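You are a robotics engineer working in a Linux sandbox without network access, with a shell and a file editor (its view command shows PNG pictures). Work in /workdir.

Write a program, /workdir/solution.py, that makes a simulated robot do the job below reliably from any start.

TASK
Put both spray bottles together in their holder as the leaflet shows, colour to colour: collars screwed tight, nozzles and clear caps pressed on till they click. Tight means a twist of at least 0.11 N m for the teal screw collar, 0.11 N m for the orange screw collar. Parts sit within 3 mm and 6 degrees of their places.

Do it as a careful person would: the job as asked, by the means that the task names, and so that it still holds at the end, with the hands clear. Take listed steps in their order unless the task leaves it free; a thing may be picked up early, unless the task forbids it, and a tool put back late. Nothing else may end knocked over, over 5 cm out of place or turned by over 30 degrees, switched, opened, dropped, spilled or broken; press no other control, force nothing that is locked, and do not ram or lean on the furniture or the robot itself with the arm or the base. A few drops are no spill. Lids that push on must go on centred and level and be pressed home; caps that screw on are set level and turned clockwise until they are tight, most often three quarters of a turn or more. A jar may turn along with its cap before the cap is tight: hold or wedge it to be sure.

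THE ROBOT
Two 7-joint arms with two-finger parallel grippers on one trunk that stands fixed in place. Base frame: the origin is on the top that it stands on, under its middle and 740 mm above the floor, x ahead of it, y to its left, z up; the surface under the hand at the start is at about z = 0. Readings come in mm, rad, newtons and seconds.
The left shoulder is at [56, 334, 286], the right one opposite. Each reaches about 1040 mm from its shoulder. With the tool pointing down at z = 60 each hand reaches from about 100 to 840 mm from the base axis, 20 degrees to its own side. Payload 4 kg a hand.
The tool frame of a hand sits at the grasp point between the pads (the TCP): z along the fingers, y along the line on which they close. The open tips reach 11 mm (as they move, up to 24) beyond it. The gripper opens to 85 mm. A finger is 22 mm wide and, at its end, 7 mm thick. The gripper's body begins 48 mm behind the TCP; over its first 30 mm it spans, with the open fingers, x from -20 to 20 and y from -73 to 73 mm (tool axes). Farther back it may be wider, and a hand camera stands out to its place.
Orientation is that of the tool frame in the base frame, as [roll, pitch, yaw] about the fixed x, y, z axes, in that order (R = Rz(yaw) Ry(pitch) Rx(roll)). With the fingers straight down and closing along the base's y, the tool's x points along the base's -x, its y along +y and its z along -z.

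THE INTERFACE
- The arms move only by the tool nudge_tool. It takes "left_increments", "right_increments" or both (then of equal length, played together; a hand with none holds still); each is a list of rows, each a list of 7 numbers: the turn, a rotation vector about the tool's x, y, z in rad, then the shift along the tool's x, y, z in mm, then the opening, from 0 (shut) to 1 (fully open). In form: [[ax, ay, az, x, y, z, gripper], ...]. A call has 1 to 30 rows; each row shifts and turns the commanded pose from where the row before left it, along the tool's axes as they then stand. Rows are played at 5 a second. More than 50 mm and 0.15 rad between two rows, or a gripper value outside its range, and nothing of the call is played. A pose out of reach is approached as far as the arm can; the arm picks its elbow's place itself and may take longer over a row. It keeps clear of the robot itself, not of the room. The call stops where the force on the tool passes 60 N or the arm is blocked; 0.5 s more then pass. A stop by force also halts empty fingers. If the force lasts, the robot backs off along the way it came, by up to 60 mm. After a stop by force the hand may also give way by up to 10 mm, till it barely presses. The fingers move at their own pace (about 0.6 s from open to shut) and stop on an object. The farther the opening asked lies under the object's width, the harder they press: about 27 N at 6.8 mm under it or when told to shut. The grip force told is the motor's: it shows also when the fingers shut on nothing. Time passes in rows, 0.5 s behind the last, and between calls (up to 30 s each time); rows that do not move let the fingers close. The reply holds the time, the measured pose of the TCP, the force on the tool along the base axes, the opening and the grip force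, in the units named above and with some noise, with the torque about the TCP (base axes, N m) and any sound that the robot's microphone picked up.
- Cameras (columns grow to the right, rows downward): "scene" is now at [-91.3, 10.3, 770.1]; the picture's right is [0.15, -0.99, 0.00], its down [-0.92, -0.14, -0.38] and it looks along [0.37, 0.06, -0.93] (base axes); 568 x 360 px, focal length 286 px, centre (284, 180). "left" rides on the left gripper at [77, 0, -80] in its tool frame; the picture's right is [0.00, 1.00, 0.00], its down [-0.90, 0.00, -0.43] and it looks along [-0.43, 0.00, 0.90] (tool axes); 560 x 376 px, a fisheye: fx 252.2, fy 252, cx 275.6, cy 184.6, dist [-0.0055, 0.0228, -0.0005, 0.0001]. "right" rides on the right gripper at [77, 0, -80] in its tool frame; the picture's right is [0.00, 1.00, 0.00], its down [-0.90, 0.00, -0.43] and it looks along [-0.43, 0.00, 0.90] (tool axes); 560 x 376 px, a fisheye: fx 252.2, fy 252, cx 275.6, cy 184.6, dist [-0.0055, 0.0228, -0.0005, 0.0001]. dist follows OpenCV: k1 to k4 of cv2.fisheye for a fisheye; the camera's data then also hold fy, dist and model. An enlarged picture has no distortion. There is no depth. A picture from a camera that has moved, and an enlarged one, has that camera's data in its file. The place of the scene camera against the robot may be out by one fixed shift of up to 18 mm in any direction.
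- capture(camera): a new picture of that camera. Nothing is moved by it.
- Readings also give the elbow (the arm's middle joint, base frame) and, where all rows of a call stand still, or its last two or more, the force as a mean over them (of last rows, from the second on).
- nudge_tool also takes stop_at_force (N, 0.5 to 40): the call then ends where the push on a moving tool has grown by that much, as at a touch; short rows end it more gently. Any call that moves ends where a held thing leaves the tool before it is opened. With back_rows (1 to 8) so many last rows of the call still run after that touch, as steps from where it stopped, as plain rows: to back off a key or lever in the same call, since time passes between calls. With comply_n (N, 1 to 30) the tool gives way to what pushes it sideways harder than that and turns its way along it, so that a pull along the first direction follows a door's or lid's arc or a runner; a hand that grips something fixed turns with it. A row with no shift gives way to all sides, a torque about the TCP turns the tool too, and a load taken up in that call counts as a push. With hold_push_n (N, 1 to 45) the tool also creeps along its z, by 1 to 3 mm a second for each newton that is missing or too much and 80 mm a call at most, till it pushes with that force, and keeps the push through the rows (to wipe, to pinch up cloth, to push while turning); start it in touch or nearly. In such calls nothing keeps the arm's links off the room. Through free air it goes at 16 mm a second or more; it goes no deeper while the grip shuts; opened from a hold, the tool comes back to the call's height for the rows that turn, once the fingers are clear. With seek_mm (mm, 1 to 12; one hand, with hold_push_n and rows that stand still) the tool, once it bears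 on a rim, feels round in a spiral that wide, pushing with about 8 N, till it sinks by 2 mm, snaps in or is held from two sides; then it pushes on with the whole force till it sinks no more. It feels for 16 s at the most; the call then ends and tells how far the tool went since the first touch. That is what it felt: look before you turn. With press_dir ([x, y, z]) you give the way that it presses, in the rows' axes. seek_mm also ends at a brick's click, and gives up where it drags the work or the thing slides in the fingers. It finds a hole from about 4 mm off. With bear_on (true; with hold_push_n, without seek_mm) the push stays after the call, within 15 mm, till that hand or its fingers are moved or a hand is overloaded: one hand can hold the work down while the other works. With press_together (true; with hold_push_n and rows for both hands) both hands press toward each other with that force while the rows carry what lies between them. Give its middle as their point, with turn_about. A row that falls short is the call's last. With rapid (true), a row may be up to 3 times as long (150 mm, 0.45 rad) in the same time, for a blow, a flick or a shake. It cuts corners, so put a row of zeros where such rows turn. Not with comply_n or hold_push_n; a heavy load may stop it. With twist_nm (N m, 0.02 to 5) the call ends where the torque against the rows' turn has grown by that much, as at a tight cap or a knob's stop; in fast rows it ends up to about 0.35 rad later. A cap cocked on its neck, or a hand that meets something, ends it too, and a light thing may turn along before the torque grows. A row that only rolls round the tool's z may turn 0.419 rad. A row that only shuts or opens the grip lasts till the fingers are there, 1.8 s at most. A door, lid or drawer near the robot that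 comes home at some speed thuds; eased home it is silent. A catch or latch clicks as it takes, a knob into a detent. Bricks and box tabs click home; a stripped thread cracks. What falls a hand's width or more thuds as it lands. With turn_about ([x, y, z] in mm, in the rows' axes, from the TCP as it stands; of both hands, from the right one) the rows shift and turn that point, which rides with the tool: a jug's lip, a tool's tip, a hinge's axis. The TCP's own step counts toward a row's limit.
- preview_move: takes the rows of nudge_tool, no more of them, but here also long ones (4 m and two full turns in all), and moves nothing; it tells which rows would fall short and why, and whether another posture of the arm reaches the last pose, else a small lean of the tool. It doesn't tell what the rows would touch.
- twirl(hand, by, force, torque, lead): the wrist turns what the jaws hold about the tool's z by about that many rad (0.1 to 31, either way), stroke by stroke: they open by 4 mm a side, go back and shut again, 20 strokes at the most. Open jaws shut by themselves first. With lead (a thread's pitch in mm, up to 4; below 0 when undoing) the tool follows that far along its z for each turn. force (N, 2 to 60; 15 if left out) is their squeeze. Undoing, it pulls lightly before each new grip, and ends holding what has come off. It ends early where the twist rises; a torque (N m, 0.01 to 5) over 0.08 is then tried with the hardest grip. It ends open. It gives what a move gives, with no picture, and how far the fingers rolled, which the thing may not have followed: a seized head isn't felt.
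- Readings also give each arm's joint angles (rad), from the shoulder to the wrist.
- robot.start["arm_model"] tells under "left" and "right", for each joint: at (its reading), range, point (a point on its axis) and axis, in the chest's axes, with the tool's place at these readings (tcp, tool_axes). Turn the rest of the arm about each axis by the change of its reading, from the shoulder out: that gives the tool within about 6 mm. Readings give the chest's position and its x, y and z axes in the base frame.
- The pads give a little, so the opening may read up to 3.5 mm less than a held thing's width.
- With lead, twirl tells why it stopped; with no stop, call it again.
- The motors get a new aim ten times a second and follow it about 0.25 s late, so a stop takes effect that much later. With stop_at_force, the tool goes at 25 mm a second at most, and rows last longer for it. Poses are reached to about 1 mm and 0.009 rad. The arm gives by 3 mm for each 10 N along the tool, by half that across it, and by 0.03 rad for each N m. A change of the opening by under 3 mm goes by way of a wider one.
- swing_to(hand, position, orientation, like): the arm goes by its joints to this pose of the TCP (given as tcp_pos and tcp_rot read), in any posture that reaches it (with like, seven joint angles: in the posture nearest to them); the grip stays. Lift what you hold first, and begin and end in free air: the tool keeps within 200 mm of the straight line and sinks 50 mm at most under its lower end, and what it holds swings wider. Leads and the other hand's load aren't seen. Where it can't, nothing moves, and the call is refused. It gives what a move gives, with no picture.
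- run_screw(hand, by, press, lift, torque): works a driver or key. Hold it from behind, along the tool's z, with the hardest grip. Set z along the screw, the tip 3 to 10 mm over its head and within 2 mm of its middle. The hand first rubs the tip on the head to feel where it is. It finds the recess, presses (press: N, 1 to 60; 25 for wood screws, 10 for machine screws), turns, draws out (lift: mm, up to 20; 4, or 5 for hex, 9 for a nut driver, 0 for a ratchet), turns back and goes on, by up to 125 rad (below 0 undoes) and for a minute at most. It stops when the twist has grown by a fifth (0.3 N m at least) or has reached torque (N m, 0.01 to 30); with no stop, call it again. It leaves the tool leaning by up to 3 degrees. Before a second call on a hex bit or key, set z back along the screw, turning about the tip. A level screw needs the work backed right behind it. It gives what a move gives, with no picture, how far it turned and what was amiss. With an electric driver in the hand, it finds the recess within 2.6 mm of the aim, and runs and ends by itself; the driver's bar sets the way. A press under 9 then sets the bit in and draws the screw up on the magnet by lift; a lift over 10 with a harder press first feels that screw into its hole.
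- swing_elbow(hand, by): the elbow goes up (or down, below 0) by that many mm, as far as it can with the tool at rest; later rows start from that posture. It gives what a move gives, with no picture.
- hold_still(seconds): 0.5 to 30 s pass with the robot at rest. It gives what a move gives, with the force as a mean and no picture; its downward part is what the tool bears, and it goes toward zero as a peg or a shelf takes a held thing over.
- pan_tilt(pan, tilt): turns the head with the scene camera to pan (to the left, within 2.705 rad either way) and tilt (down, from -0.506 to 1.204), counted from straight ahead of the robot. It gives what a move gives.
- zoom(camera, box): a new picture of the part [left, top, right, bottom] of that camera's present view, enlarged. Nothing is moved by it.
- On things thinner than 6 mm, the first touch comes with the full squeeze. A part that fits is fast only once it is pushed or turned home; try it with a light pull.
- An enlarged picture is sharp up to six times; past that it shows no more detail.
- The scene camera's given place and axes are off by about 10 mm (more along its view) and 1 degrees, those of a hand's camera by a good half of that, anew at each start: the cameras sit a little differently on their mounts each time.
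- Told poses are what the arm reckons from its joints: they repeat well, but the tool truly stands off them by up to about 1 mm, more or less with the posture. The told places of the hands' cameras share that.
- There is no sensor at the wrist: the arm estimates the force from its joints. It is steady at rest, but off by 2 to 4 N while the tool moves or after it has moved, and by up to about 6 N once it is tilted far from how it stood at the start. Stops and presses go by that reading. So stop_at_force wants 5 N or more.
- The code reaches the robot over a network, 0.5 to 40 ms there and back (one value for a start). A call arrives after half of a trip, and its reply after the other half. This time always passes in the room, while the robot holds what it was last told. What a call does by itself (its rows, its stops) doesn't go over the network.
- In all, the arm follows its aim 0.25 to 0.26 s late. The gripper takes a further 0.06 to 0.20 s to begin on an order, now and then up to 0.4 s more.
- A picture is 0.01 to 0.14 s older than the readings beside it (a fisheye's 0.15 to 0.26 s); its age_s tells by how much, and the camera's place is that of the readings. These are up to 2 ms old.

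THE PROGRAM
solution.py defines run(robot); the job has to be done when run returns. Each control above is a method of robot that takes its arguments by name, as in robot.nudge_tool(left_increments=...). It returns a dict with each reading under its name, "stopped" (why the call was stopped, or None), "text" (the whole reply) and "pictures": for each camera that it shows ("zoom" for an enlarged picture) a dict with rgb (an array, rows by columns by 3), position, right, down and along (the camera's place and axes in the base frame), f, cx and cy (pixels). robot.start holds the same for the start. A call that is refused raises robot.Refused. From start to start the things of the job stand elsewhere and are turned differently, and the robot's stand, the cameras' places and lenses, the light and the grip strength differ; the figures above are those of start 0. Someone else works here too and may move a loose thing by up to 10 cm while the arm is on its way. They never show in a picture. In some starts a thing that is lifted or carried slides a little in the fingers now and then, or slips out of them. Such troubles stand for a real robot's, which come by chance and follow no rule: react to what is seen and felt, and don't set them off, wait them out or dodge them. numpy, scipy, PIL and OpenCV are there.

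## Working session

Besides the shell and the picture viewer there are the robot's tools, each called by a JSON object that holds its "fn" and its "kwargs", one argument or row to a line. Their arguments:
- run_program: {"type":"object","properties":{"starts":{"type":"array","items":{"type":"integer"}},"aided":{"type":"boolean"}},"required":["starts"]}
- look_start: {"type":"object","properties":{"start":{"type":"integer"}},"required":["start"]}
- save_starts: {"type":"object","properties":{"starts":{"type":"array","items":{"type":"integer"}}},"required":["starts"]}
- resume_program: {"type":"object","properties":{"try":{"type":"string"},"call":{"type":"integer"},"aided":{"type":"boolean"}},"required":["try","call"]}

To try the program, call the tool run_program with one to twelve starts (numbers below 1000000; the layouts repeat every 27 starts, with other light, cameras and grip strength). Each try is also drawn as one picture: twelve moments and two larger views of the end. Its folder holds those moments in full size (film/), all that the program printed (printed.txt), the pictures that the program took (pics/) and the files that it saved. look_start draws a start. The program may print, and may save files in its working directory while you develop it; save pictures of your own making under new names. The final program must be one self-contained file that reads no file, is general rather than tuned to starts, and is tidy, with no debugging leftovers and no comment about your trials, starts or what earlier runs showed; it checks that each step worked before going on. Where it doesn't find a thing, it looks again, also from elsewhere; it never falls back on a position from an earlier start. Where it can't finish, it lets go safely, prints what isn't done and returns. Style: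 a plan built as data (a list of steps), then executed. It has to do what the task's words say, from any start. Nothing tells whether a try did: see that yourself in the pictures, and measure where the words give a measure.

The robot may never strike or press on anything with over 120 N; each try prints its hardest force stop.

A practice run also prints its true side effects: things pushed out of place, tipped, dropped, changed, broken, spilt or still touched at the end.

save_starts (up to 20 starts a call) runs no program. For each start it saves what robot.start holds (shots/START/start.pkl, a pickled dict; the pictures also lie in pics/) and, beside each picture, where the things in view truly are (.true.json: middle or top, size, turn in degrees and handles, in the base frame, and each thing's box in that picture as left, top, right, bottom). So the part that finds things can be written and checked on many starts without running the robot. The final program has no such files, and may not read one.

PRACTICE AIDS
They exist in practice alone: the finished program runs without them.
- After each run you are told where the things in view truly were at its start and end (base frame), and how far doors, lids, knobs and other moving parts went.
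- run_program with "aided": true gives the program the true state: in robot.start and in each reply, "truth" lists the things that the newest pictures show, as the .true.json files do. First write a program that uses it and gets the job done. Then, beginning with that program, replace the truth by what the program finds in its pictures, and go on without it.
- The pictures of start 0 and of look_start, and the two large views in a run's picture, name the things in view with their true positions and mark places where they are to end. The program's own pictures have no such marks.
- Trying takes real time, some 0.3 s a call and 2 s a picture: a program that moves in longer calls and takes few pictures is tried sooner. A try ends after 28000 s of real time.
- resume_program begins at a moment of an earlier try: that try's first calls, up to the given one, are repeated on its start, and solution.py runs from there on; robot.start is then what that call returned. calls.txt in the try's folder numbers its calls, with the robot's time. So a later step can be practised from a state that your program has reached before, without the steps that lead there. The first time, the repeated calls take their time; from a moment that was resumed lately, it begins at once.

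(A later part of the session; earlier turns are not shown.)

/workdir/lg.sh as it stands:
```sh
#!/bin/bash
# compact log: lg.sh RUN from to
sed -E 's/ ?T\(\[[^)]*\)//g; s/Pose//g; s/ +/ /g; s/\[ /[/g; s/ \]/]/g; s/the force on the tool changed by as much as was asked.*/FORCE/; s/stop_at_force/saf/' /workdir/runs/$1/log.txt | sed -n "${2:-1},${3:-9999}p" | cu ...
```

{"fn": "run_program", "kwargs": {
  "starts": [110,108,119,115,118,125,122,128,131,111,116,121],
  "aided": false
}}

```text
start 110: the program ran to its end; ended at 944 s after 625 calls; force stops 0; side effects: none; picture: runs/047_start110/film.png
truly, at the start (base frame, mm): teal spray bottle middle [419.0, -86.0, 58.0], turned -172.0 degrees; pump with dip tube middle [365.0, -155.0, 68.0], turned -90.0 degrees; orange spray bottle middle [420.0, 426.0, 58.0], turned 83.0 degrees; pump with dip tube middle [365.0, 345.0, 68.0], turned -90.0 degrees; teal screw collar middle [160.0, 330.0, 11.0], turned 179.0 degrees; black spray nozzle middle [425.0, -138.0, 16.0], turned -121.0 degrees; clear dust cap middle [444.0, -186.0, 24.0], turned -8.0 degrees; orange screw collar middle [270.0, -116.0, 20.0], turned 150.0 degrees; black spray nozzle middle [134.0, 241.0, 7.0], turned -26.0 degrees; clear dust cap middle [224.0, 122.0, 24.0], turned -10.0 degrees; teal tea towel middle [306.0, 607.0, 9.0], its own corners [[204.0, 729.0, 1.0], [216.0, 485.0, 1.0], [396.0, 482.0, 2.0], [406.0, 727.0, 1.0]], 53% lying open; orange sock middle [579.0, 562.0, 4.0], its own corners (two of the hem, then the upper outer ends) [[437.0, 599.0, 5.0], [571.0, 497.0, 5.0], [731.0, 569.0, 6.0], [704.0, 620.0, 7.0]], the middle of its top edge [550.0, 567.0, 1.0], 100% lying open; orange sock middle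 [579.0, 650.0, 4.0], its own corners (two of the hem, then the upper outer ends) [[437.0, 687.0, 5.0], [571.0, 585.0, 5.0], [731.0, 657.0, 6.0], [704.0, 708.0, 7.0]], the middle of its top edge [550.0, 655.0, 1.0], 100% lying open; bottle holder middle [290.0, 95.0, 23.0], turned -90.0 degrees; spray project board middle [365.0, 95.0, 51.0], turned -90.0 degrees; spray bottle leaflet middle [657.0, 172.0, 133.0], turned -94.0 degrees
truly, at the end (base frame, mm): teal spray bottle middle [291.0, 141.0, 64.0], turned -90.0 degrees; orange spray bottle middle [290.0, 51.0, 64.0], turned 67.0 degrees; pump with dip tube middle [291.0, 141.0, 80.0], turned -82.0 degrees; teal screw collar middle [291.0, 141.0, 112.0], turned -87.0 degrees; clear dust cap middle [290.0, 51.0, 133.0], turned 87.0 degrees; orange screw collar middle [290.0, 51.0, 112.0], turned -15.0 degrees; black spray nozzle middle [290.0, 51.0, 135.0], turned -31.0 degrees; clear dust cap middle [291.0, 141.0, 133.0], turned -164.0 degrees; teal tea towel middle [306.0, 607.0, 9.0], its own corners [[204.0, 729.0, 1.0], [216.0, 485.0, 1.0], [396.0, 482.0, 2.0], [406.0, 727.0, 1.0]], 53% lying open
Both spray bottles are put together.

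start 108: the program ran to its end; ended at 1097 s after 698 calls; force stops 0; side effects: none; picture: runs/047_start108/film.png
truly, at the start (base frame, mm): teal spray bottle middle [151.0, -36.0, 17.0], turned 97.0 degrees; pump with dip tube middle [365.0, -155.0, 68.0], turned -90.0 degrees; orange spray bottle middle [347.0, 405.0, 58.0], turned 104.0 degrees; pump with dip tube middle [365.0, 345.0, 68.0], turned -90.0 degrees; teal screw collar middle [376.0, -13.0, 20.0], turned 79.0 degrees; black spray nozzle middle [282.0, -327.0, 7.0], turned 129.0 degrees; clear dust cap middle [276.0, -195.0, 24.0], turned -80.0 degrees; orange screw collar middle [463.0, -16.0, 20.0], turned 148.0 degrees; black spray nozzle middle [418.0, 129.0, 16.0], turned -48.0 degrees; clear dust cap middle [211.0, 96.0, 24.0], turned 6.0 degrees; spray bottle leaflet middle [651.0, 17.0, 133.0], turned -93.0 degrees; spray project board middle [365.0, 95.0, 51.0], turned -90.0 degrees; bottle holder middle [290.0, 95.0, 23.0], turned -90.0 degrees
truly, at the end (base frame, mm): teal spray bottle middle [291.0, 141.0, 64.0], turned -5.0 degrees; pump with dip tube middle [291.0, 51.0, 80.0], turned -12.0 degrees; orange spray bottle middle [291.0, 51.0, 64.0], turned 109.0 degrees; pump with dip tube middle [292.0, 141.0, 80.0], turned -62.0 degrees; teal screw collar middle [291.0, 141.0, 112.0], turned -67.0 degrees; black spray nozzle middle [291.0, 51.0, 135.0], turned -117.0 degrees; clear dust cap middle [291.0, 51.0, 133.0], turned 0.0 degrees; orange screw collar middle [291.0, 51.0, 112.0], turned -34.0 degrees; black spray nozzle middle [291.0, 141.0, 135.0], turned -2.0 degrees; clear dust cap middle [291.0, 141.0, 133.0], turned 17.0 degrees; teal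 tea towel middle [306.0, 607.0, 9.0], its own corners [[204.0, 729.0, 1.0], [216.0, 485.0, 1.0], [396.0, 482.0, 2.0], [406.0, 727.0, 1.0]], 53% lying open
stand the teal bottle in the teal ring: the teal bottle has left the fingers
Both spray bottles are put together.

start 119: the program ran to its end; ended at 1288 s after 804 calls; force stops 0; side effects: none; picture: runs/047_start119/film.png
truly, at the start (base frame, mm): teal spray bottle middle [252.0, -282.0, 17.0], turned 2.0 degrees; pump with dip tube middle [365.0, -105.0, 68.0], turned -90.0 degrees; orange spray bottle middle [423.0, 341.0, 58.0], turned 76.0 degrees; pump with dip tube middle [365.0, 395.0, 68.0], turned -90.0 degrees; teal screw collar middle [428.0, 179.0, 20.0], turned -29.0 degrees; black spray nozzle middle [462.0, 87.0, 16.0], turned -10.0 degrees; clear dust cap middle [306.0, -131.0, 24.0], turned 69.0 degrees; orange screw collar middle [441.0, -28.0, 20.0], turned -103.0 degrees; black spray nozzle middle [189.0, 298.0, 7.0], turned 24.0 degrees; clear dust cap middle [197.0, 384.0, 15.0], turned -117.0 degrees; bottle holder middle [290.0, 145.0, 23.0], turned -90.0 degrees; spray project board middle [365.0, 145.0, 51.0], turned -90.0 degrees; spray bottle leaflet middle [650.0, 100.0, 133.0], turned -94.0 degrees; orange sock middle [579.0, 612.0, 4.0], its own corners (two of the hem, then the upper outer ends) [[438.0, 649.0, 5.0], [571.0, 546.0, 5.0], [731.0, 619.0, 6.0], [704.0, 669.0, 7.0]], the middle of its top edge [551.0, 617.0, 1.0], 100% lying open; teal tea towel middle [307.0, 657.0, 9.0], its own corners [[205.0, 779.0, 1.0], [216.0, 535.0, 1.0], [396.0, 532.0, 2.0], [407.0, 777.0, 1.0]], 53% lying open; orange sock middle [579.0, 700.0, 4.0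], its own corners (two of the hem, then the upper outer ends) [[438.0, 737.0, 5.0], [571.0, 634.0, 5.0], [731.0, 707.0, 6.0], [704.0, 757.0, 7.0]], the middle of its top edge [551.0, 705.0, 1.0], 100% lying open
truly, at the end (base frame, mm): teal spray bottle middle [291.0, 191.0, 64.0], turned 86.0 degrees; pump with dip tube middle [290.0, 101.0, 80.0], turned -9.0 degrees; orange spray bottle middle [290.0, 100.0, 64.0], turned 80.0 degrees; pump with dip tube middle [291.0, 191.0, 80.0], turned -86.0 degrees; teal screw collar middle [291.0, 191.0, 112.0], turned 135.0 degrees; black spray nozzle middle [291.0, 191.0, 135.0], turned 61.0 degrees; clear dust cap middle [291.0, 191.0, 133.0], turned 126.0 degrees; orange screw collar middle [290.0, 101.0, 112.0], turned 79.0 degrees; black spray nozzle middle [290.0, 101.0, 135.0], turned 38.0 degrees; clear dust cap middle [290.0, 101.0, 133.0], turned -86.0 degrees; teal tea towel middle [307.0, 657.0, 9.0], its own corners [[205.0, 779.0, 1.0], [216.0, 535.0, 1.0], [396.0, 532.0, 2.0], [407.0, 777.0, 1.0]], 53% lying open
press a nozzle onto the orange bottle: the nozzle has left the fingers
press a cap onto the orange bottle: the cap is no longer where it was
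Both spray bottles are put together.

start 115: the program ran to its end; ended at 1159 s after 710 calls; force stops 0; side effects: none; picture: runs/047_start115/film.png
truly, at the start (base frame, mm): teal spray bottle middle [447.0, -10.0, 58.0], turned 166.0 degrees; pump with dip tube middle [365.0, -255.0, 68.0], turned -90.0 degrees; orange spray bottle middle [408.0, 71.0, 58.0], turned 173.0 degrees; pump with dip tube middle [365.0, 245.0, 68.0], turned -90.0 degrees; teal screw collar middle [444.0, -119.0, 20.0], turned -135.0 degrees; black spray nozzle middle [286.0, -376.0, 7.0], turned -4.0 degrees; clear dust cap middle [316.0, -132.0, 24.0], turned 44.0 degrees; orange screw collar middle [424.0, -446.0, 11.0], turned 135.0 degrees; black spray nozzle middle [415.0, 273.0, 16.0], turned -99.0 degrees; clear dust cap middle [400.0, 339.0, 24.0], turned 134.0 degrees; spray project board middle [365.0, -5.0, 51.0], turned -90.0 degrees; bottle holder middle [290.0, -5.0, 23.0], turned -90.0 degrees; spray bottle leaflet middle [667.0, 33.0, 133.0], turned -91.0 degrees
truly, at the end (base frame, mm): teal spray bottle middle [291.0, 40.0, 64.0], turned -131.0 degrees; pump with dip tube middle [290.0, -50.0, 80.0], turned -5.0 degrees; orange spray bottle middle [291.0, -50.0, 64.0], turned -124.0 degrees; pump with dip tube middle [291.0, 40.0, 80.0], turned -77.0 degrees; teal screw collar middle [291.0, 40.0, 112.0], turned 74.0 degrees; black spray nozzle middle [290.0, -50.0, 135.0], turned -106.0 degrees; clear dust cap middle [291.0, 40.0, 133.0], turned 77.0 degrees; orange screw collar middle [291.0, -50.0, 112.0], turned 21.0 degrees; black spray nozzle middle [291.0, 40.0, 135.0], turned -36.0 degrees; clear dust cap middle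 [291.0, -50.0, 133.0], turned 126.0 degrees; teal tea towel middle [307.0, 507.0, 9.0], its own corners [[205.0, 629.0, 1.0], [216.0, 385.0, 1.0], [396.0, 382.0, 2.0], [407.0, 627.0, 1.0]], 53% lying open
press a nozzle onto the teal bottle: the nozzle is no longer where it was
Both spray bottles are put together.

start 118: the program ran to its end; ended at 1194 s after 722 calls; force stops 0; side effects: none; picture: runs/047_start118/film.png
truly, at the start (base frame, mm): teal spray bottle middle [349.0, -7.0, 58.0], turned 122.0 degrees; pump with dip tube middle [315.0, -155.0, 68.0], turned -90.0 degrees; orange spray bottle middle [302.0, 399.0, 58.0], turned 31.0 degrees; pump with dip tube middle [315.0, 345.0, 68.0], turned -90.0 degrees; teal screw collar middle [126.0, -19.0, 11.0], turned -70.0 degrees; black spray nozzle middle [337.0, 172.0, 16.0], turned -68.0 degrees; clear dust cap middle [379.0, -109.0, 24.0], turned 14.0 degrees; orange screw collar middle [406.0, 34.0, 20.0], turned 148.0 degrees; black spray nozzle middle [268.0, 478.0, 7.0], turned 153.0 degrees; clear dust cap middle [133.0, 281.0, 13.0], turned -91.0 degrees; spray project board middle [315.0, 95.0, 51.0], turned -90.0 degrees; orange sock middle [529.0, 562.0, 4.0], its own corners (two of the hem, then the upper outer ends) [[388.0, 599.0, 5.0], [521.0, 496.0, 5.0], [681.0, 569.0, 6.0], [654.0, 619.0, 7.0]], the middle of its top edge [501.0, 567.0, 1.0], 100% lying open; bottle holder middle [240.0, 95.0, 23.0], turned -90.0 degrees; spray bottle leaflet middle [599.0, 110.0, 133.0], turned -90.0 degrees; orange sock middle [529.0, 650.0, 4.0], its own corners (two of the hem, then the upper outer ends) [[388.0, 687.0, 5.0], [521.0, 584.0, 5.0], [681.0, 657.0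, 6.0], [654.0, 707.0, 7.0]], the middle of its top edge [501.0, 655.0, 1.0], 100% lying open; teal tea towel middle [257.0, 607.0, 9.0], its own corners [[155.0, 729.0, 1.0], [166.0, 485.0, 1.0], [346.0, 482.0, 2.0], [357.0, 727.0, 1.0]], 53% lying open
truly, at the end (base frame, mm): teal spray bottle middle [240.0, 139.0, 64.0], turned -165.0 degrees; orange spray bottle middle [241.0, 50.0, 64.0], turned -32.0 degrees; pump with dip tube middle [241.0, 139.0, 80.0], turned -88.0 degrees; teal screw collar middle [240.0, 139.0, 112.0], turned 149.0 degrees; black spray nozzle middle [241.0, 139.0, 135.0], turned -37.0 degrees; clear dust cap middle [241.0, 50.0, 133.0], turned 99.0 degrees; orange screw collar middle [241.0, 50.0, 112.0], turned -51.0 degrees; black spray nozzle middle [241.0, 49.0, 135.0], turned -133.0 degrees; clear dust cap middle [240.0, 139.0, 133.0], turned 159.0 degrees; teal tea towel middle [257.0, 607.0, 9.0], its own corners [[155.0, 729.0, 1.0], [166.0, 485.0, 1.0], [346.0, 482.0, 3.0], [357.0, 727.0, 1.0]], 53% lying open
Both spray bottles are put together.

start 125: the program ran to its end; ended at 1130 s after 711 calls; force stops 0; side effects: none; picture: runs/047_start125/film.png
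truly, at the start (base frame, mm): teal spray bottle middle [285.0, 13.0, 58.0], turned 131.0 degrees; pump with dip tube middle [365.0, -105.0, 68.0], turned -90.0 degrees; orange spray bottle middle [183.0, 207.0, 49.0], turned -141.0 degrees; pump with dip tube middle [365.0, 395.0, 68.0], turned -90.0 degrees; teal screw collar middle [308.0, 268.0, 20.0], turned -130.0 degrees; black spray nozzle middle [197.0, -53.0, 7.0], turned -151.0 degrees; clear dust cap middle [329.0, -240.0, 12.0], turned 171.0 degrees; orange screw collar middle [427.0, 47.0, 20.0], turned 153.0 degrees; black spray nozzle middle [378.0, 248.0, 16.0], turned 95.0 degrees; clear dust cap middle [260.0, 483.0, 24.0], turned -143.0 degrees; orange sock middle [579.0, 612.0, 4.0], its own corners (two of the hem, then the upper outer ends) [[438.0, 649.0, 5.0], [571.0, 546.0, 5.0], [731.0, 619.0, 6.0], [704.0, 669.0, 7.0]], the middle of its top edge [551.0, 617.0, 1.0], 100% lying open; orange sock middle [579.0, 700.0, 4.0], its own corners (two of the hem, then the upper outer ends) [[438.0, 737.0, 5.0], [571.0, 634.0, 5.0], [731.0, 707.0, 6.0], [704.0, 757.0, 7.0]], the middle of its top edge [551.0, 705.0, 1.0], 100% lying open; teal tea towel middle [307.0, 657.0, 9.0], its own corners [[205.0, 779.0, 1.0], [216.0, 535.0, 1.0], [396.0, 532.0, 2.0], [407.0, 777.0, 1.0]], 53% lying open; bottle holder middle [290.0, 145.0, 23.0], turned -90.0 degrees; spray project board middle [365.0, 145.0, 51.0], turned -90.0 degrees; spray bottle leaflet middle [658.0, 198.0, 133.0], turned -91.0 degrees
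truly, at the end (base frame, mm): teal spray bottle middle [291.0, 190.0, 64.0], turned -175.0 degrees; orange spray bottle middle [290.0, 100.0, 64.0], turned -90.0 degrees; pump with dip tube middle [291.0, 190.0, 80.0], turned -89.0 degrees; teal screw collar middle [291.0, 190.0, 112.0], turned -73.0 degrees; black spray nozzle middle [291.0, 101.0, 135.0], turned -147.0 degrees; clear dust cap middle [291.0, 190.0, 133.0], turned -126.0 degrees; orange screw collar middle [290.0, 100.0, 112.0], turned -29.0 degrees; black spray nozzle middle [291.0, 190.0, 135.0], turned 129.0 degrees; clear dust cap middle [290.0, 100.0, 133.0], turned -170.0 degrees; teal tea towel middle [307.0, 657.0, 9.0], its own corners [[205.0, 779.0, 1.0], [216.0, 535.0, 1.0], [396.0, 532.0, 2.0], [407.0, 777.0, 1.0]], 53% lying open
press a cap onto the orange bottle: the cap is no longer where it was
Both spray bottles are put together.

start 122: the program ran to its end; ended at 1228 s after 773 calls; force stops 0; side effects: none; picture: runs/047_start122/film.png
truly, at the start (base frame, mm): teal spray bottle middle [356.0, -206.0, 58.0], turned 83.0 degrees; pump with dip tube middle [315.0, -155.0, 68.0], turned -90.0 degrees; orange spray bottle middle [207.0, 276.0, 58.0], turned 117.0 degrees; pump with dip tube middle [315.0, 345.0, 68.0], turned -90.0 degrees; teal screw collar middle [147.0, 66.0, 16.0], turned -85.0 degrees; black spray nozzle middle [358.0, -164.0, 16.0], turned 179.0 degrees; clear dust cap middle [333.0, 6.0, 24.0], turned 47.0 degrees; orange screw collar middle [249.0, -255.0, 20.0], turned 65.0 degrees; black spray nozzle middle [175.0, 207.0, 16.0], turned -171.0 degrees; clear dust cap middle [360.0, 444.0, 24.0], turned -12.0 degrees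; spray project board middle [315.0, 95.0, 51.0], turned -90.0 degrees; bottle holder middle [240.0, 95.0, 23.0], turned -90.0 degrees; spray bottle leaflet middle [604.0, 112.0, 133.0], turned -92.0 degrees; orange sock middle [529.0, 562.0, 4.0], its own corners (two of the hem, then the upper outer ends) [[387.0, 599.0, 5.0], [521.0, 497.0, 5.0], [681.0, 569.0, 6.0], [654.0, 620.0, 7.0]], the middle of its top edge [500.0, 567.0, 1.0], 100% lying open; orange sock middle [529.0, 650.0, 4.0], its own corners (two of the hem, then the upper outer ends) [[387.0, 687.0, 5.0], [521.0, 585.0, 5.0], [681.0, 657.0, 6.0], [654.0, 708.0, 7.0]], the middle of its top edge [500.0, 655.0, 1.0], 100% lying open; teal tea towel middle [256.0, 607.0, 9.0], its own corners [[154.0, 729.0, 1.0], [166.0, 485.0, 1.0], [346.0, 482.0, 2.0], [356.0, 727.0, 1.0]], 53% lying open
truly, at the end (base frame, mm): teal spray bottle middle [240.0, 140.0, 64.0], turned 178.0 degrees; orange spray bottle middle [241.0, 50.0, 64.0], turned 118.0 degrees; pump with dip tube middle [241.0, 50.0, 80.0], turned -100.0 degrees; teal screw collar middle [240.0, 140.0, 112.0], turned 92.0 degrees; black spray nozzle middle [241.0, 50.0, 135.0], turned -81.0 degrees; clear dust cap middle [241.0, 50.0, 133.0], turned 99.0 degrees; orange screw collar middle [241.0, 50.0, 112.0], turned -164.0 degrees; black spray nozzle middle [240.0, 140.0, 135.0], turned -102.0 degrees; clear dust cap middle [240.0, 140.0, 133.0], turned -23.0 degrees; teal tea towel middle [256.0, 607.0, 9.0], its own corners [[154.0, 729.0, 1.0], [166.0, 485.0, 1.0], [346.0, 482.0, 2.0], [356.0, 727.0, 1.0]], 53% lying open
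put a pump into the teal bottle: the pump has left the fingers
Both spray bottles are put together.

start 128: the program ran to its end; ended at 1050 s after 675 calls; force stops 0; side effects: none; picture: runs/047_start128/film.png
truly, at the start (base frame, mm): teal spray bottle middle [212.0, 8.0, 58.0], turned -131.0 degrees; pump with dip tube middle [365.0, -305.0, 68.0], turned -90.0 degrees; orange spray bottle middle [414.0, 158.0, 58.0], turned 135.0 degrees; pump with dip tube middle [365.0, 195.0, 68.0], turned -90.0 degrees; teal screw collar middle [412.0, 19.0, 20.0], turned -140.0 degrees; black spray nozzle middle [412.0, -443.0, 7.0], turned 78.0 degrees; clear dust cap middle [277.0, -234.0, 24.0], turned 156.0 degrees; orange screw collar middle [198.0, -209.0, 16.0], turned 157.0 degrees; black spray nozzle middle [365.0, 29.0, 16.0], turned -179.0 degrees; clear dust cap middle [219.0, 200.0, 24.0], turned -165.0 degrees; spray bottle leaflet middle [644.0, -32.0, 133.0], turned -89.0 degrees; orange sock middle [579.0, 412.0, 4.0], its own corners (two of the hem, then the upper outer ends) [[438.0, 449.0, 5.0], [571.0, 346.0, 5.0], [731.0, 419.0, 6.0], [704.0, 469.0, 7.0]], the middle of its top edge [551.0, 417.0, 1.0], 100% lying open; spray project board middle [365.0, -55.0, 51.0], turned -90.0 degrees; bottle holder middle [290.0, -55.0, 23.0], turned -90.0 degrees; orange sock middle [579.0, 500.0, 4.0], its own corners (two of the hem, then the upper outer ends) [[438.0, 537.0, 5.0], [571.0, 434.0, 5.0], [731.0, 507.0, 6.0], [704.0, 557.0, 7.0]], the middle of its top edge [551.0, 505.0, 1.0], 100% lying open; teal tea towel middle [307.0, 457.0, 9.0], its own corners [[205.0, 579.0, 1.0], [216.0, 335.0, 1.0], [396.0, 332.0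, 2.0], [407.0, 577.0, 1.0]], 53% lying open
truly, at the end (base frame, mm): teal spray bottle middle [291.0, -10.0, 64.0], turned -89.0 degrees; orange spray bottle middle [291.0, -101.0, 64.0], turned 149.0 degrees; pump with dip tube middle [291.0, -10.0, 80.0], turned -69.0 degrees; teal screw collar middle [291.0, -10.0, 112.0], turned 48.0 degrees; black spray nozzle middle [291.0, -101.0, 135.0], turned -108.0 degrees; clear dust cap middle [291.0, -10.0, 133.0], turned -136.0 degrees; orange screw collar middle [291.0, -101.0, 112.0], turned -50.0 degrees; black spray nozzle middle [291.0, -10.0, 135.0], turned -101.0 degrees; clear dust cap middle [291.0, -101.0, 133.0], turned -133.0 degrees; teal tea towel middle [307.0, 457.0, 9.0], its own corners [[205.0, 579.0, 1.0], [216.0, 335.0, 1.0], [396.0, 332.0, 2.0], [407.0, 577.0, 1.0]], 53% lying open
set the orange collar on the orange bottle: the orange collar is no longer where it was
Both spray bottles are put together.

start 131: the program ran to its end; ended at 971 s after 624 calls; force stops 0; side effects: none; picture: runs/047_start131/film.png
truly, at the start (base frame, mm): teal spray bottle middle [438.0, -75.0, 58.0], turned -40.0 degrees; pump with dip tube middle [365.0, -205.0, 68.0], turned -90.0 degrees; orange spray bottle middle [396.0, 255.0, 58.0], turned 174.0 degrees; pump with dip tube middle [365.0, 295.0, 68.0], turned -90.0 degrees; teal screw collar middle [201.0, 141.0, 17.0], turned -140.0 degrees; black spray nozzle middle [347.0, -19.0, 16.0], turned -80.0 degrees; clear dust cap middle [382.0, -246.0, 24.0], turned -11.0 degrees; orange screw collar middle [195.0, 59.0, 15.0], turned -177.0 degrees; black spray nozzle middle [257.0, 300.0, 16.0], turned 103.0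 degrees; clear dust cap middle [306.0, 252.0, 24.0], turned -114.0 degrees; spray bottle leaflet middle [653.0, 0.0, 133.0], turned -94.0 degrees; spray project board middle [365.0, 45.0, 51.0], turned -90.0 degrees; bottle holder middle [290.0, 45.0, 23.0], turned -90.0 degrees; orange sock middle [579.0, 512.0, 4.0], its own corners (two of the hem, then the upper outer ends) [[438.0, 549.0, 5.0], [571.0, 447.0, 5.0], [731.0, 519.0, 6.0], [704.0, 570.0, 7.0]], the middle of its top edge [550.0, 517.0, 1.0], 100% lying open; teal tea towel middle [306.0, 557.0, 9.0], its own corners [[204.0, 679.0, 1.0], [216.0, 435.0, 1.0], [396.0, 432.0, 2.0], [406.0, 677.0, 1.0]], 53% lying open; orange sock middle [579.0, 600.0, 4.0], its own corners (two of the hem, then the upper outer ends) [[437.0, 637.0, 5.0], [571.0, 535.0, 5.0], [731.0, 607.0, 6.0], [704.0, 658.0, 7.0]], the middle of its top edge [550.0, 605.0, 1.0], 100% lying open
truly, at the end (base frame, mm): teal spray bottle middle [291.0, 89.0, 64.0], turned 29.0 degrees; orange spray bottle middle [291.0, 0.0, 64.0], turned -180.0 degrees; pump with dip tube middle [292.0, 89.0, 80.0], turned -98.0 degrees; teal screw collar middle [291.0, 89.0, 112.0], turned 27.0 degrees; black spray nozzle middle [291.0, 0.0, 135.0], turned 78.0 degrees; clear dust cap middle [291.0, 0.0, 133.0], turned 140.0 degrees; orange screw collar middle [291.0, 0.0, 112.0], turned -39.0 degrees; black spray nozzle middle [292.0, 89.0, 135.0], turned 130.0 degrees; clear dust cap middle [291.0, 89.0, 133.0], turned -97.0 degrees; teal tea towel middle [306.0, 557.0, 9.0], its own corners [[204.0, 679.0, 1.0], [216.0, 435.0, 1.0], [396.0, 432.0, 2.0], [406.0, 677.0, 1.0]], 53% lying open
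Both spray bottles are put together.

start 111: the program ran to its end; ended at 1091 s after 698 calls; force stops 0; side effects: none; picture: runs/047_start111/film.png
truly, at the start (base frame, mm): teal spray bottle middle [409.0, 70.0, 58.0], turned -136.0 degrees; pump with dip tube middle [315.0, -155.0, 68.0], turned -90.0 degrees; orange spray bottle middle [393.0, 166.0, 58.0], turned 159.0 degrees; pump with dip tube middle [315.0, 345.0, 68.0], turned -90.0 degrees; teal screw collar middle [185.0, 347.0, 20.0], turned 24.0 degrees; black spray nozzle middle [364.0, -85.0, 16.0], turned 28.0 degrees; clear dust cap middle [218.0, -310.0, 15.0], turned -75.0 degrees; orange screw collar middle [255.0, -100.0, 20.0], turned -164.0 degrees; black spray nozzle middle [359.0, 314.0, 16.0], turned -63.0 degrees; clear dust cap middle [241.0, 322.0, 24.0], turned -129.0 degrees; orange sock middle [529.0, 562.0, 4.0], its own corners (two of the hem, then the upper outer ends) [[387.0, 599.0, 5.0], [521.0, 497.0, 5.0], [681.0, 569.0, 6.0], [654.0, 620.0, 7.0]], the middle of its top edge [500.0, 567.0, 1.0], 100% lying open; teal tea towel middle [256.0, 607.0, 9.0], its own corners [[154.0, 729.0, 1.0], [166.0, 485.0, 1.0], [346.0, 482.0, 2.0], [356.0, 727.0, 1.0]], 53% lying open; orange sock middle [529.0, 650.0, 4.0], its own corners (two of the hem, then the upper outer ends) [[387.0, 687.0, 5.0], [521.0, 585.0, 5.0], [681.0, 657.0, 6.0], [654.0, 708.0, 7.0]], the middle of its top edge [500.0, 655.0, 1.0], 100% lying open; spray project board middle [315.0, 95.0, 51.0], turned -90.0 degrees; bottle holder middle [240.0, 95.0, 23.0], turned -90.0 degrees; spray bottle leaflet middle [603.0, 131.0, 133.0], turned -85.0 degrees
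truly, at the end (base frame, mm): teal spray bottle middle [241.0, 140.0, 64.0], turned -62.0 degrees; orange spray bottle middle [240.0, 49.0, 64.0], turned 179.0 degrees; pump with dip tube middle [241.0, 140.0, 80.0], turned -87.0 degrees; teal screw collar middle [241.0, 140.0, 112.0], turned 93.0 degrees; black spray nozzle middle [241.0, 140.0, 135.0], turned 102.0 degrees; clear dust cap middle [241.0, 140.0, 133.0], turned 13.0 degrees; orange screw collar middle [240.0, 49.0, 112.0], turned 65.0 degrees; black spray nozzle middle [240.0, 49.0, 135.0], turned -120.0 degrees; clear dust cap middle [240.0, 49.0, 133.0], turned -113.0 degrees; teal tea towel middle [256.0, 607.0, 9.0], its own corners [[154.0, 729.0, 1.0], [166.0, 485.0, 1.0], [346.0, 482.0, 2.0], [356.0, 727.0, 1.0]], 53% lying open
press a nozzle onto the teal bottle: the nozzle has left the fingers
Both spray bottles are put together.

start 116: the program ran to its end; ended at 1002 s after 654 calls; force stops 0; side effects: none; picture: runs/047_start116/film.png
truly, at the start (base frame, mm): teal spray bottle middle [234.0, -233.0, 58.0], turned -125.0 degrees; pump with dip tube middle [365.0, -255.0, 68.0], turned -90.0 degrees; orange spray bottle middle [220.0, 352.0, 58.0], turned -178.0 degrees; pump with dip tube middle [365.0, 245.0, 68.0], turned -90.0 degrees; teal screw collar middle [394.0, -60.0, 20.0], turned 145.0 degrees; black spray nozzle middle [198.0, 24.0, 7.0], turned 3.0 degrees; clear dust cap middle [195.0, -56.0, 15.0], turned 64.0 degrees; orange screw collar middle [393.0, -169.0, 20.0], turned -55.0 degrees; black spray nozzle middle [440.0, 107.0, 16.0], turned 10.0 degrees; clear dust cap middle [415.0, -11.0, 24.0], turned -170.0 degrees; spray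 project board middle [365.0, -5.0, 51.0], turned -90.0 degrees; bottle holder middle [290.0, -5.0, 23.0], turned -90.0 degrees; spray bottle leaflet middle [661.0, -17.0, 133.0], turned -88.0 degrees; orange sock middle [579.0, 462.0, 4.0], its own corners (two of the hem, then the upper outer ends) [[438.0, 499.0, 5.0], [571.0, 396.0, 5.0], [731.0, 469.0, 6.0], [704.0, 519.0, 7.0]], the middle of its top edge [551.0, 467.0, 1.0], 100% lying open
truly, at the end (base frame, mm): teal spray bottle middle [291.0, 41.0, 64.0], turned -62.0 degrees; pump with dip tube middle [291.0, -50.0, 80.0], turned -5.0 degrees; orange spray bottle middle [291.0, -50.0, 64.0], turned -71.0 degrees; pump with dip tube middle [292.0, 40.0, 80.0], turned -84.0 degrees; teal screw collar middle [291.0, 41.0, 112.0], turned -27.0 degrees; black spray nozzle middle [291.0, -50.0, 135.0], turned 174.0 degrees; clear dust cap middle [291.0, 41.0, 133.0], turned 123.0 degrees; orange screw collar middle [291.0, -50.0, 112.0], turned 148.0 degrees; black spray nozzle middle [292.0, 40.0, 135.0], turned 43.0 degrees; clear dust cap middle [291.0, -50.0, 133.0], turned -135.0 degrees; teal tea towel middle [307.0, 507.0, 9.0], its own corners [[205.0, 629.0, 1.0], [216.0, 385.0, 1.0], [396.0, 382.0, 2.0], [407.0, 627.0, 1.0]], 53% lying open
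press a nozzle onto the teal bottle: the nozzle is no longer where it was
Both spray bottles are put together.

start 121: the program ran to its end; ended at 1750 s after 827 calls; force stops 0; side effects: ms bottle teal on the floor; picture: runs/047_start121/film.png
truly, at the start (base frame, mm): teal spray bottle middle [161.0, -321.0, 17.0], turned -90.0 degrees; pump with dip tube middle [365.0, -305.0, 68.0], turned -90.0 degrees; orange spray bottle middle [460.0, 123.0, 58.0], turned 2.0 degrees; pump with dip tube middle [365.0, 195.0, 68.0], turned -90.0 degrees; teal screw collar middle [221.0, 99.0, 20.0], turned -71.0 degrees; black spray nozzle middle [311.0, -398.0, 16.0], turned -11.0 degrees; clear dust cap middle [350.0, -372.0, 24.0], turned 99.0 degrees; orange screw collar middle [360.0, -144.0, 20.0], turned 125.0 degrees; black spray nozzle middle [428.0, -81.0, 16.0], turned -67.0 degrees; clear dust cap middle [366.0, 235.0, 24.0], turned -19.0 degrees; spray bottle leaflet middle [653.0, -34.0, 133.0], turned -94.0 degrees; spray project board middle [365.0, -55.0, 51.0], turned -90.0 degrees; bottle holder middle [290.0, -55.0, 23.0], turned -90.0 degrees
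truly, at the end (base frame, mm): teal spray bottle middle [-434.0, -113.0, -723.0], turned 37.0 degrees; pump with dip tube middle [290.0, -99.0, 80.0], turned 5.0 degrees; orange spray bottle middle [291.0, -99.0, 64.0], turned 20.0 degrees; pump with dip tube middle [398.0, -69.0, 15.0], turned -142.0 degrees; teal screw collar middle [221.0, 99.0, 20.0], turned -71.0 degrees; black spray nozzle middle [290.0, -99.0, 135.0], turned 84.0 degrees; clear dust cap middle [291.0, -99.0, 133.0], turned 164.0 degrees; orange screw collar middle [291.0, -99.0, 112.0], turned -9.0 degrees; black spray nozzle middle [429.0, -80.0, 16.0], turned -65.0 degrees; clear dust cap middle [366.0, 235.0, 24.0], turned -19.0 degrees; teal tea towel middle [307.0, 457.0, 9.0], its own corners [[204.0, 579.0, 1.0], [216.0, 335.0, 1.0], [396.0, 332.0, 2.0], [406.0, 577.0, 1.0]], 53% lying open
stand the teal bottle in the teal ring: the teal bottle has left the fingers
stand the teal bottle in the teal ring: no teal bottle is to be found
stand the teal bottle in the teal ring: no teal bottle is to be found
stand the teal bottle in the teal ring: no teal bottle is to be found
stand the teal bottle in the teal ring: no teal bottle is to be found
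stand the teal bottle in the teal ring: no teal bottle is to be found
stand the teal bottle in the teal ring: no teal bottle is to be found
stand the teal bottle in the teal ring: no teal bottle is to be found
put a pump into the orange bottle: the pump has left the fingers
Not done: stand the teal bottle in the teal ring; put a pump into the teal bottle; centre the pump on the teal
```

```bash
cd /workdir; ls runs | tail -20; ./lg.sh 047_start121 1 90 200
```

```text
045_start88
045_start89
045_start90
045_start91
045_start92
045_start94
045_start98
046_start94
047_start108
047_start110
047_start111
047_start115
047_start116
047_start118
047_start119
047_start121
047_start122
047_start125
047_start128
047_start131
 0.0 #0 === STEP find the holder and the parts real 0
 27.6 #12 left [284.1 -50.8 240.5] F [-0.8, -0.2, 2.7] w 3.2 g 0.0 
 35.8 #20 calibrate 6 [4.74 -1.18 1.15] [10.9 -7.95 -4.62] miss 0.16
 45.1 #29 calibrate 11 [6.66 0.19 1.3] [15.58 -13.75 -7.97] miss 0.12
 45.1 #29 tune [[6.66 0.19 1.3 0.02 -0.01 -0.01] [[290.53 -10.68 37.] [290.32 -100.7 37.]]]
 57.3 #33 right [290.1 -56.1 239.5] F [0.5, -1.2, 0.0] w 2.9 g 0.0 
 65.4 #41 calibrate 6 [2.3 5.94 6.76] [1.32 -11.85 -6.61] miss 0.13
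 74.9 #50 calibrate 11 [2.71 4.87 5.69] [-2.99 -13.15 -7.32] miss 0.18
 74.9 #50 tune [[2.71 4.87 5.69 -0. -0.01 -0.01] [[289.08 -10.95 37.] [289.18 -100.76 37.]]]
 74.9 #50 calibrate 2 [4.04 -3.88 -0.51] [-0.19 1.25 -14.73] miss 0.25
 74.9 #50 get_ready [pump ([366.29 194.04 68.] t0.0 h0 s0.00) m1.00 pump ([364.36 -305.96 68.] t0.0 h0 s0.00) m1.00 teal bottle ([159.67 -321.63 16.95] t88.7 h180 s0.66) m0.42 teal collar ([218.6 97.3
 74.9 #50 === STEP stand the teal bottle in the teal ring real 207
 112.4 #58 inspect teal bottle ([159.67 -321.63 16.95] t88.7 h180 s0.66) m0.42 -> teal bottle ([158.92 -321.56 16.8] t90.0 h-180 s0.67) m1.00 
 112.4 #58 choose_grasp Grasp(right [180.92 -321.52 27.19] x[0.87 0. -0.5] z[-0.5 -0. -0.87] o51 c215)
 118.7 #62 lastlook ([157.45 -321.57 16.8] t90.0 h-180 s0.63) shift [-1.47 -0.02 0.]
 122.7 #65 right [179.1 -321.5 27.3] F [1.2, -1.7, -0.3] w 51.3 g 0.1 {'saf': 8} 
 124.3 #66 right [178.8 -321.5 27.1] F [1.1, -1.7, -0.9] w 33.9 g 33.3 
 127.2 #69 look_at_load ([-13.38 0. 19.57] t60.1 h-180 s0.63) -> ([-13.68 0.33 15.8] t60.0 h-180 s0.59) world ([200.26 -318.5 200.73] t90.1 h-180 s0.59)
 127.2 #69 choose_grasp Grasp(right [275.7 -217.18 37.62] x[0.87 0.46 -0.17] z[-0.15 -0.08 -0.98] o51 c209)
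 127.2 #69 choose_grasp Grasp(right [265.08 -208.3 37.62] x[0.29 0.94 -0.17] z[-0.05 -0.17 -0.98] o51 c210)
 127.2 #69 choose_grasp Grasp(right [270.32 -245.94 44.08] x[0.4 -0.77 -0.5] z[-0.23 0.44 -0.87] o51 c73)
 127.2 #69 choose_resting_place [[250.6 -208.94 37.39] [0.19 -0.36 -0.91] teal bottle ([259.67 -225.56 25.8] t90.0 h-62 s0.00) m2.00]
 131.9 #70 right [251.1 -230. 206.1] F [0.3, -0.2, 0.4] w 27.5 g 0.0 ['heard: thud', 'stopped (right hand): the held thing left the tool; the commanded pose is now the measured one']
 131.9 #70 PRINT stand the teal bottle in the teal ring: the teal bottle has left the fingers
 136.9 #74 right [289. -10.9 203.9] F [0.8, 0.1, -0.1] w 24.9 g 0.0 ['heard: thud, thud']
 137.8 #76 look_at_stack right teal Top64.0 ([289.19 -3.57 67.67] t0.1 h175 s0.13) 
 147.3 #82 look_at_stack right teal Top64.0 ([290.44 -18.15 70.07] t24.5 h-44 s0.23) 
 152.7 #91 survey [pump ([366.29 194.04 68.] t0.0 h0 s0.00) m1.00 pump ([364.36 -305.96 68.] t0.0 h0 s0.00) m1.00 teal collar ([218.81 97.22 24.44] t18.1 h-166 s0.62) m0.46 cap ([349.83 -372.53 24.07]
 172.0 #99 survey [pump ([366.29 194.04 68.] t0.0 h0 s0.00) m1.00 pump ([364.36 -305.96 68.] t0.0 h0 s0.00) m1.00 teal collar ([219.37 97.04 24.43] t21.0 h-168 s0.57) m0.41 cap ([349.65 -372.43 24.15]
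 194.7 #102 inspect teal bottle ([411.29 193.86 10.] t0.0 h0 s0.00) m0.00 -> None 
 204.9 #106 inspect teal bottle ([409.36 -306.13 10.] t0.0 h0 s0.00) m0.00 -> None 
 210.4 #109 inspect teal bottle ([410.63 23.86 10.] t0.0 h0 s0.00) m0.00 -> None 
 215.2 #112 inspect teal bottle ([410.01 -136.14 10.] t0.0 h0 s0.00) m0.00 -> None 
 223.5 #116 inspect teal bottle ([411.98 373.86 10.] t0.0 h0 s0.00) m0.00 -> None 
 233.1 #120 inspect teal bottle ([408.66 -486.13 10.] t0.0 h0 s0.00) m0.00 -> None 
 243.3 #124 inspect teal bottle ([221.29 194.6 10.] t0.0 h0 s0.00) m0.00 -> None 
 254.4 #128 inspect teal bottle ([219.36 -305.4 10.] t0.0 h0 s0.00) m0.00 -> None 
 259.8 #131 inspect teal bottle ([220.63 24.6 10.] t0.0 h0 s0.00) m0.00 -> None 
 264.0 #134 inspect teal bottle ([220.02 -135.4 10.] t0.0 h0 s0.00) m0.00 -> None 
 272.6 #138 inspect teal bottle ([221.98 374.59 10.] t0.0 h0 s0.00) m0.00 -> None 
 283.0 #142 inspect teal bottle ([218.67 -485.4 10.] t0.0 h0 s0.00) m0.00 -> None 
 283.0 #142 PRINT stand the teal bottle in the teal ring: no teal bottle is to be found
 293.6 #148 look_at_stack right teal Top64.0 ([289.14 -3.77 67.37] t0.1 h24 s0.12) 
 303.3 #154 look_at_stack right teal Top64.0 ([292.28 -7.74 67.09] t0.6 h-177 s0.15) 
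 309.1 #163 survey [pump ([366.29 194.04 68.] t0.0 h0 s0.00) m1.00 pump ([364.36 -305.96 68.] t0.0 h0 s0.00) m1.00 nozzle ([28.37 83.8 6.59] t178.6 h-171 s0.41) m0.25 nozzle ([52.03 -29.17 7.38] t88.9
 338.9 #166 inspect teal bottle ([411.29 193.86 10.] t0.0 h0 s0.00) m0.00 -> None 
 349.9 #170 inspect teal bottle ([409.36 -306.13 10.] t0.0 h0 s0.00) m0.00 -> None 
 356.7 #173 inspect teal bottle ([410.63 23.86 10.] t0.0 h0 s0.00) m0.00 -> None 
 363.7 #176 inspect teal bottle ([410.01 -136.14 10.] t0.0 h0 s0.00) m0.00 -> None 
 373.1 #180 inspect teal bottle ([411.98 373.86 10.] t0.0 h0 s0.00) m0.00 -> None 
 384.8 #184 inspect teal bottle ([408.66 -486.13 10.] t0.0 h0 s0.00) m0.00 -> None 
 395.4 #188 inspect teal bottle ([221.29 194.6 10.] t0.0 h0 s0.00) m0.00 -> None 
 407.9 #192 inspect teal bottle ([219.36 -305.4 10.] t0.0 h0 s0.00) m0.00 -> None 
 413.9 #195 inspect teal bottle ([220.63 24.6 10.] t0.0 h0 s0.00) m0.00 -> None 
 418.2 #198 inspect teal bottle ([220.02 -135.4 10.] t0.0 h0 s0.00) m0.00 -> None 
 427.6 #202 inspect teal bottle ([221.98 374.59 10.] t0.0 h0 s0.00) m0.00 -> None 
 439.4 #206 inspect teal bottle ([218.67 -485.4 10.] t0.0 h0 s0.00) m0.00 -> None 
 439.4 #206 PRINT stand the teal bottle in the teal ring: no teal bottle is to be found
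 450.2 #212 look_at_stack right teal Top64.0 ([289.01 -4.01 63.62] t0.5 h-47 s0.13) 
 460.7 #218 look_at_stack right teal Top64.0 ([292.18 -8.05 67.47] t0.8 h131 s0.14) 
 467.4 #227 survey [pump ([366.29 194.04 68.] t0.0 h0 s0.00) m1.00 pump ([364.36 -305.96 68.] t0.0 h0 s0.00) m1.00 cap ([285.18 64.41 21.43] t89.8 h46 s0.44) m0.24 nozzle ([29.01 84.17 6.56] t178.7 h-
 500.9 #230 inspect teal bottle ([411.29 193.86 10.] t0.0 h0 s0.00) m0.00 -> None 
 511.8 #234 inspect teal bottle ([409.36 -306.13 10.] t0.0 h0 s0.00) m0.00 -> None 
 518.6 #237 inspect teal bottle ([410.63 23.86 10.] t0.0 h0 s0.00) m0.00 -> None 
 525.7 #240 inspect teal bottle ([410.01 -136.14 10.] t0.0 h0 s0.00) m0.00 -> None 
 535.8 #244 inspect teal bottle ([411.98 373.86 10.] t0.0 h0 s0.00) m0.00 -> None 
 548.0 #248 inspect teal bottle ([408.66 -486.13 10.] t0.0 h0 s0.00) m0.00 -> None 
 558.6 #252 inspect teal bottle ([221.29 194.6 10.] t0.0 h0 s0.00) m0.00 -> None 
 570.8 #256 inspect teal bottle ([219.36 -305.4 10.] t0.0 h0 s0.00) m0.00 -> None 
 576.6 #259 inspect teal bottle ([220.63 24.6 10.] t0.0 h0 s0.00) m0.00 -> None 
 581.5 #262 inspect teal bottle ([220.02 -135.4 10.] t0.0 h0 s0.00) m0.00 -> None 
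 591.2 #266 inspect teal bottle ([221.98 374.59 10.] t0.0 h0 s0.00) m0.00 -> None 
 603.2 #270 inspect teal bottle ([218.67 -485.4 10.] t0.0 h0 s0.00) m0.00 -> None 
 603.2 #270 PRINT stand the teal bottle in the teal ring: no teal bottle is to be found
 614.1 #276 look_at_stack right teal Top64.0 ([288.99 -3.94 64.27] t0.9 h-19 s0.12) 
 624.8 #282 look_at_stack right teal Top64.0 ([292.38 -7.61 67.04] t0.8 h-177 s0.13) 
 631.5 #291 survey [pump ([366.29 194.04 68.] t0.0 h0 s0.00) m1.00 pump ([364.36 -305.96 68.] t0.0 h0 s0.00) m1.00 cap ([285.18 64.41 21.43] t89.8 h46 s0.44) m0.24 nozzle ([141.74 562.04 7.35] t89.0 h
 666.5 #294 inspect teal bottle ([411.29 193.86 10.] t0.0 h0 s0.00) m0.00 -> None 
 677.8 #298 inspect teal bottle ([409.36 -306.13 10.] t0.0 h0 s0.00) m0.00 -> None 
 684.8 #301 inspect teal bottle ([410.63 23.86 10.] t0.0 h0 s0.00) m0.00 -> None 
 691.8 #304 inspect teal bottle ([410.01 -136.14 10.] t0.0 h0 s0.00) m0.00 -> None 
 701.6 #308 inspect teal bottle ([411.98 373.86 10.] t0.0 h0 s0.00) m0.00 -> None 
 713.8 #312 inspect teal bottle ([408.66 -486.13 10.] t0.0 h0 s0.00) m0.00 -> None 
 725.3 #316 inspect teal bottle ([221.29 194.6 10.] t0.0 h0 s0.00) m0.00 -> None 
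 737.9 #320 inspect teal bottle ([219.36 -305.4 10.] t0.0 h0 s0.00) m0.00 -> None 
 743.7 #323 inspect teal bottle ([220.63 24.6 10.] t0.0 h0 s0.00) m0.00 -> None 
 748.6 #326 inspect teal bottle ([220.02 -135.4 10.] t0.0 h0 s0.00) m0.00 -> None 
 758.5 #330 inspect teal bottle ([221.98 374.59 10.] t0.0 h0 s0.00) m0.00 -> None 
 770.7 #334 inspect teal bottle ([218.67 -485.4 10.] t0.0 h0 s0.00) m0.00 -> None 
 770.7 #334 PRINT stand the teal bottle in the teal ring: no teal bottle is to be found
```

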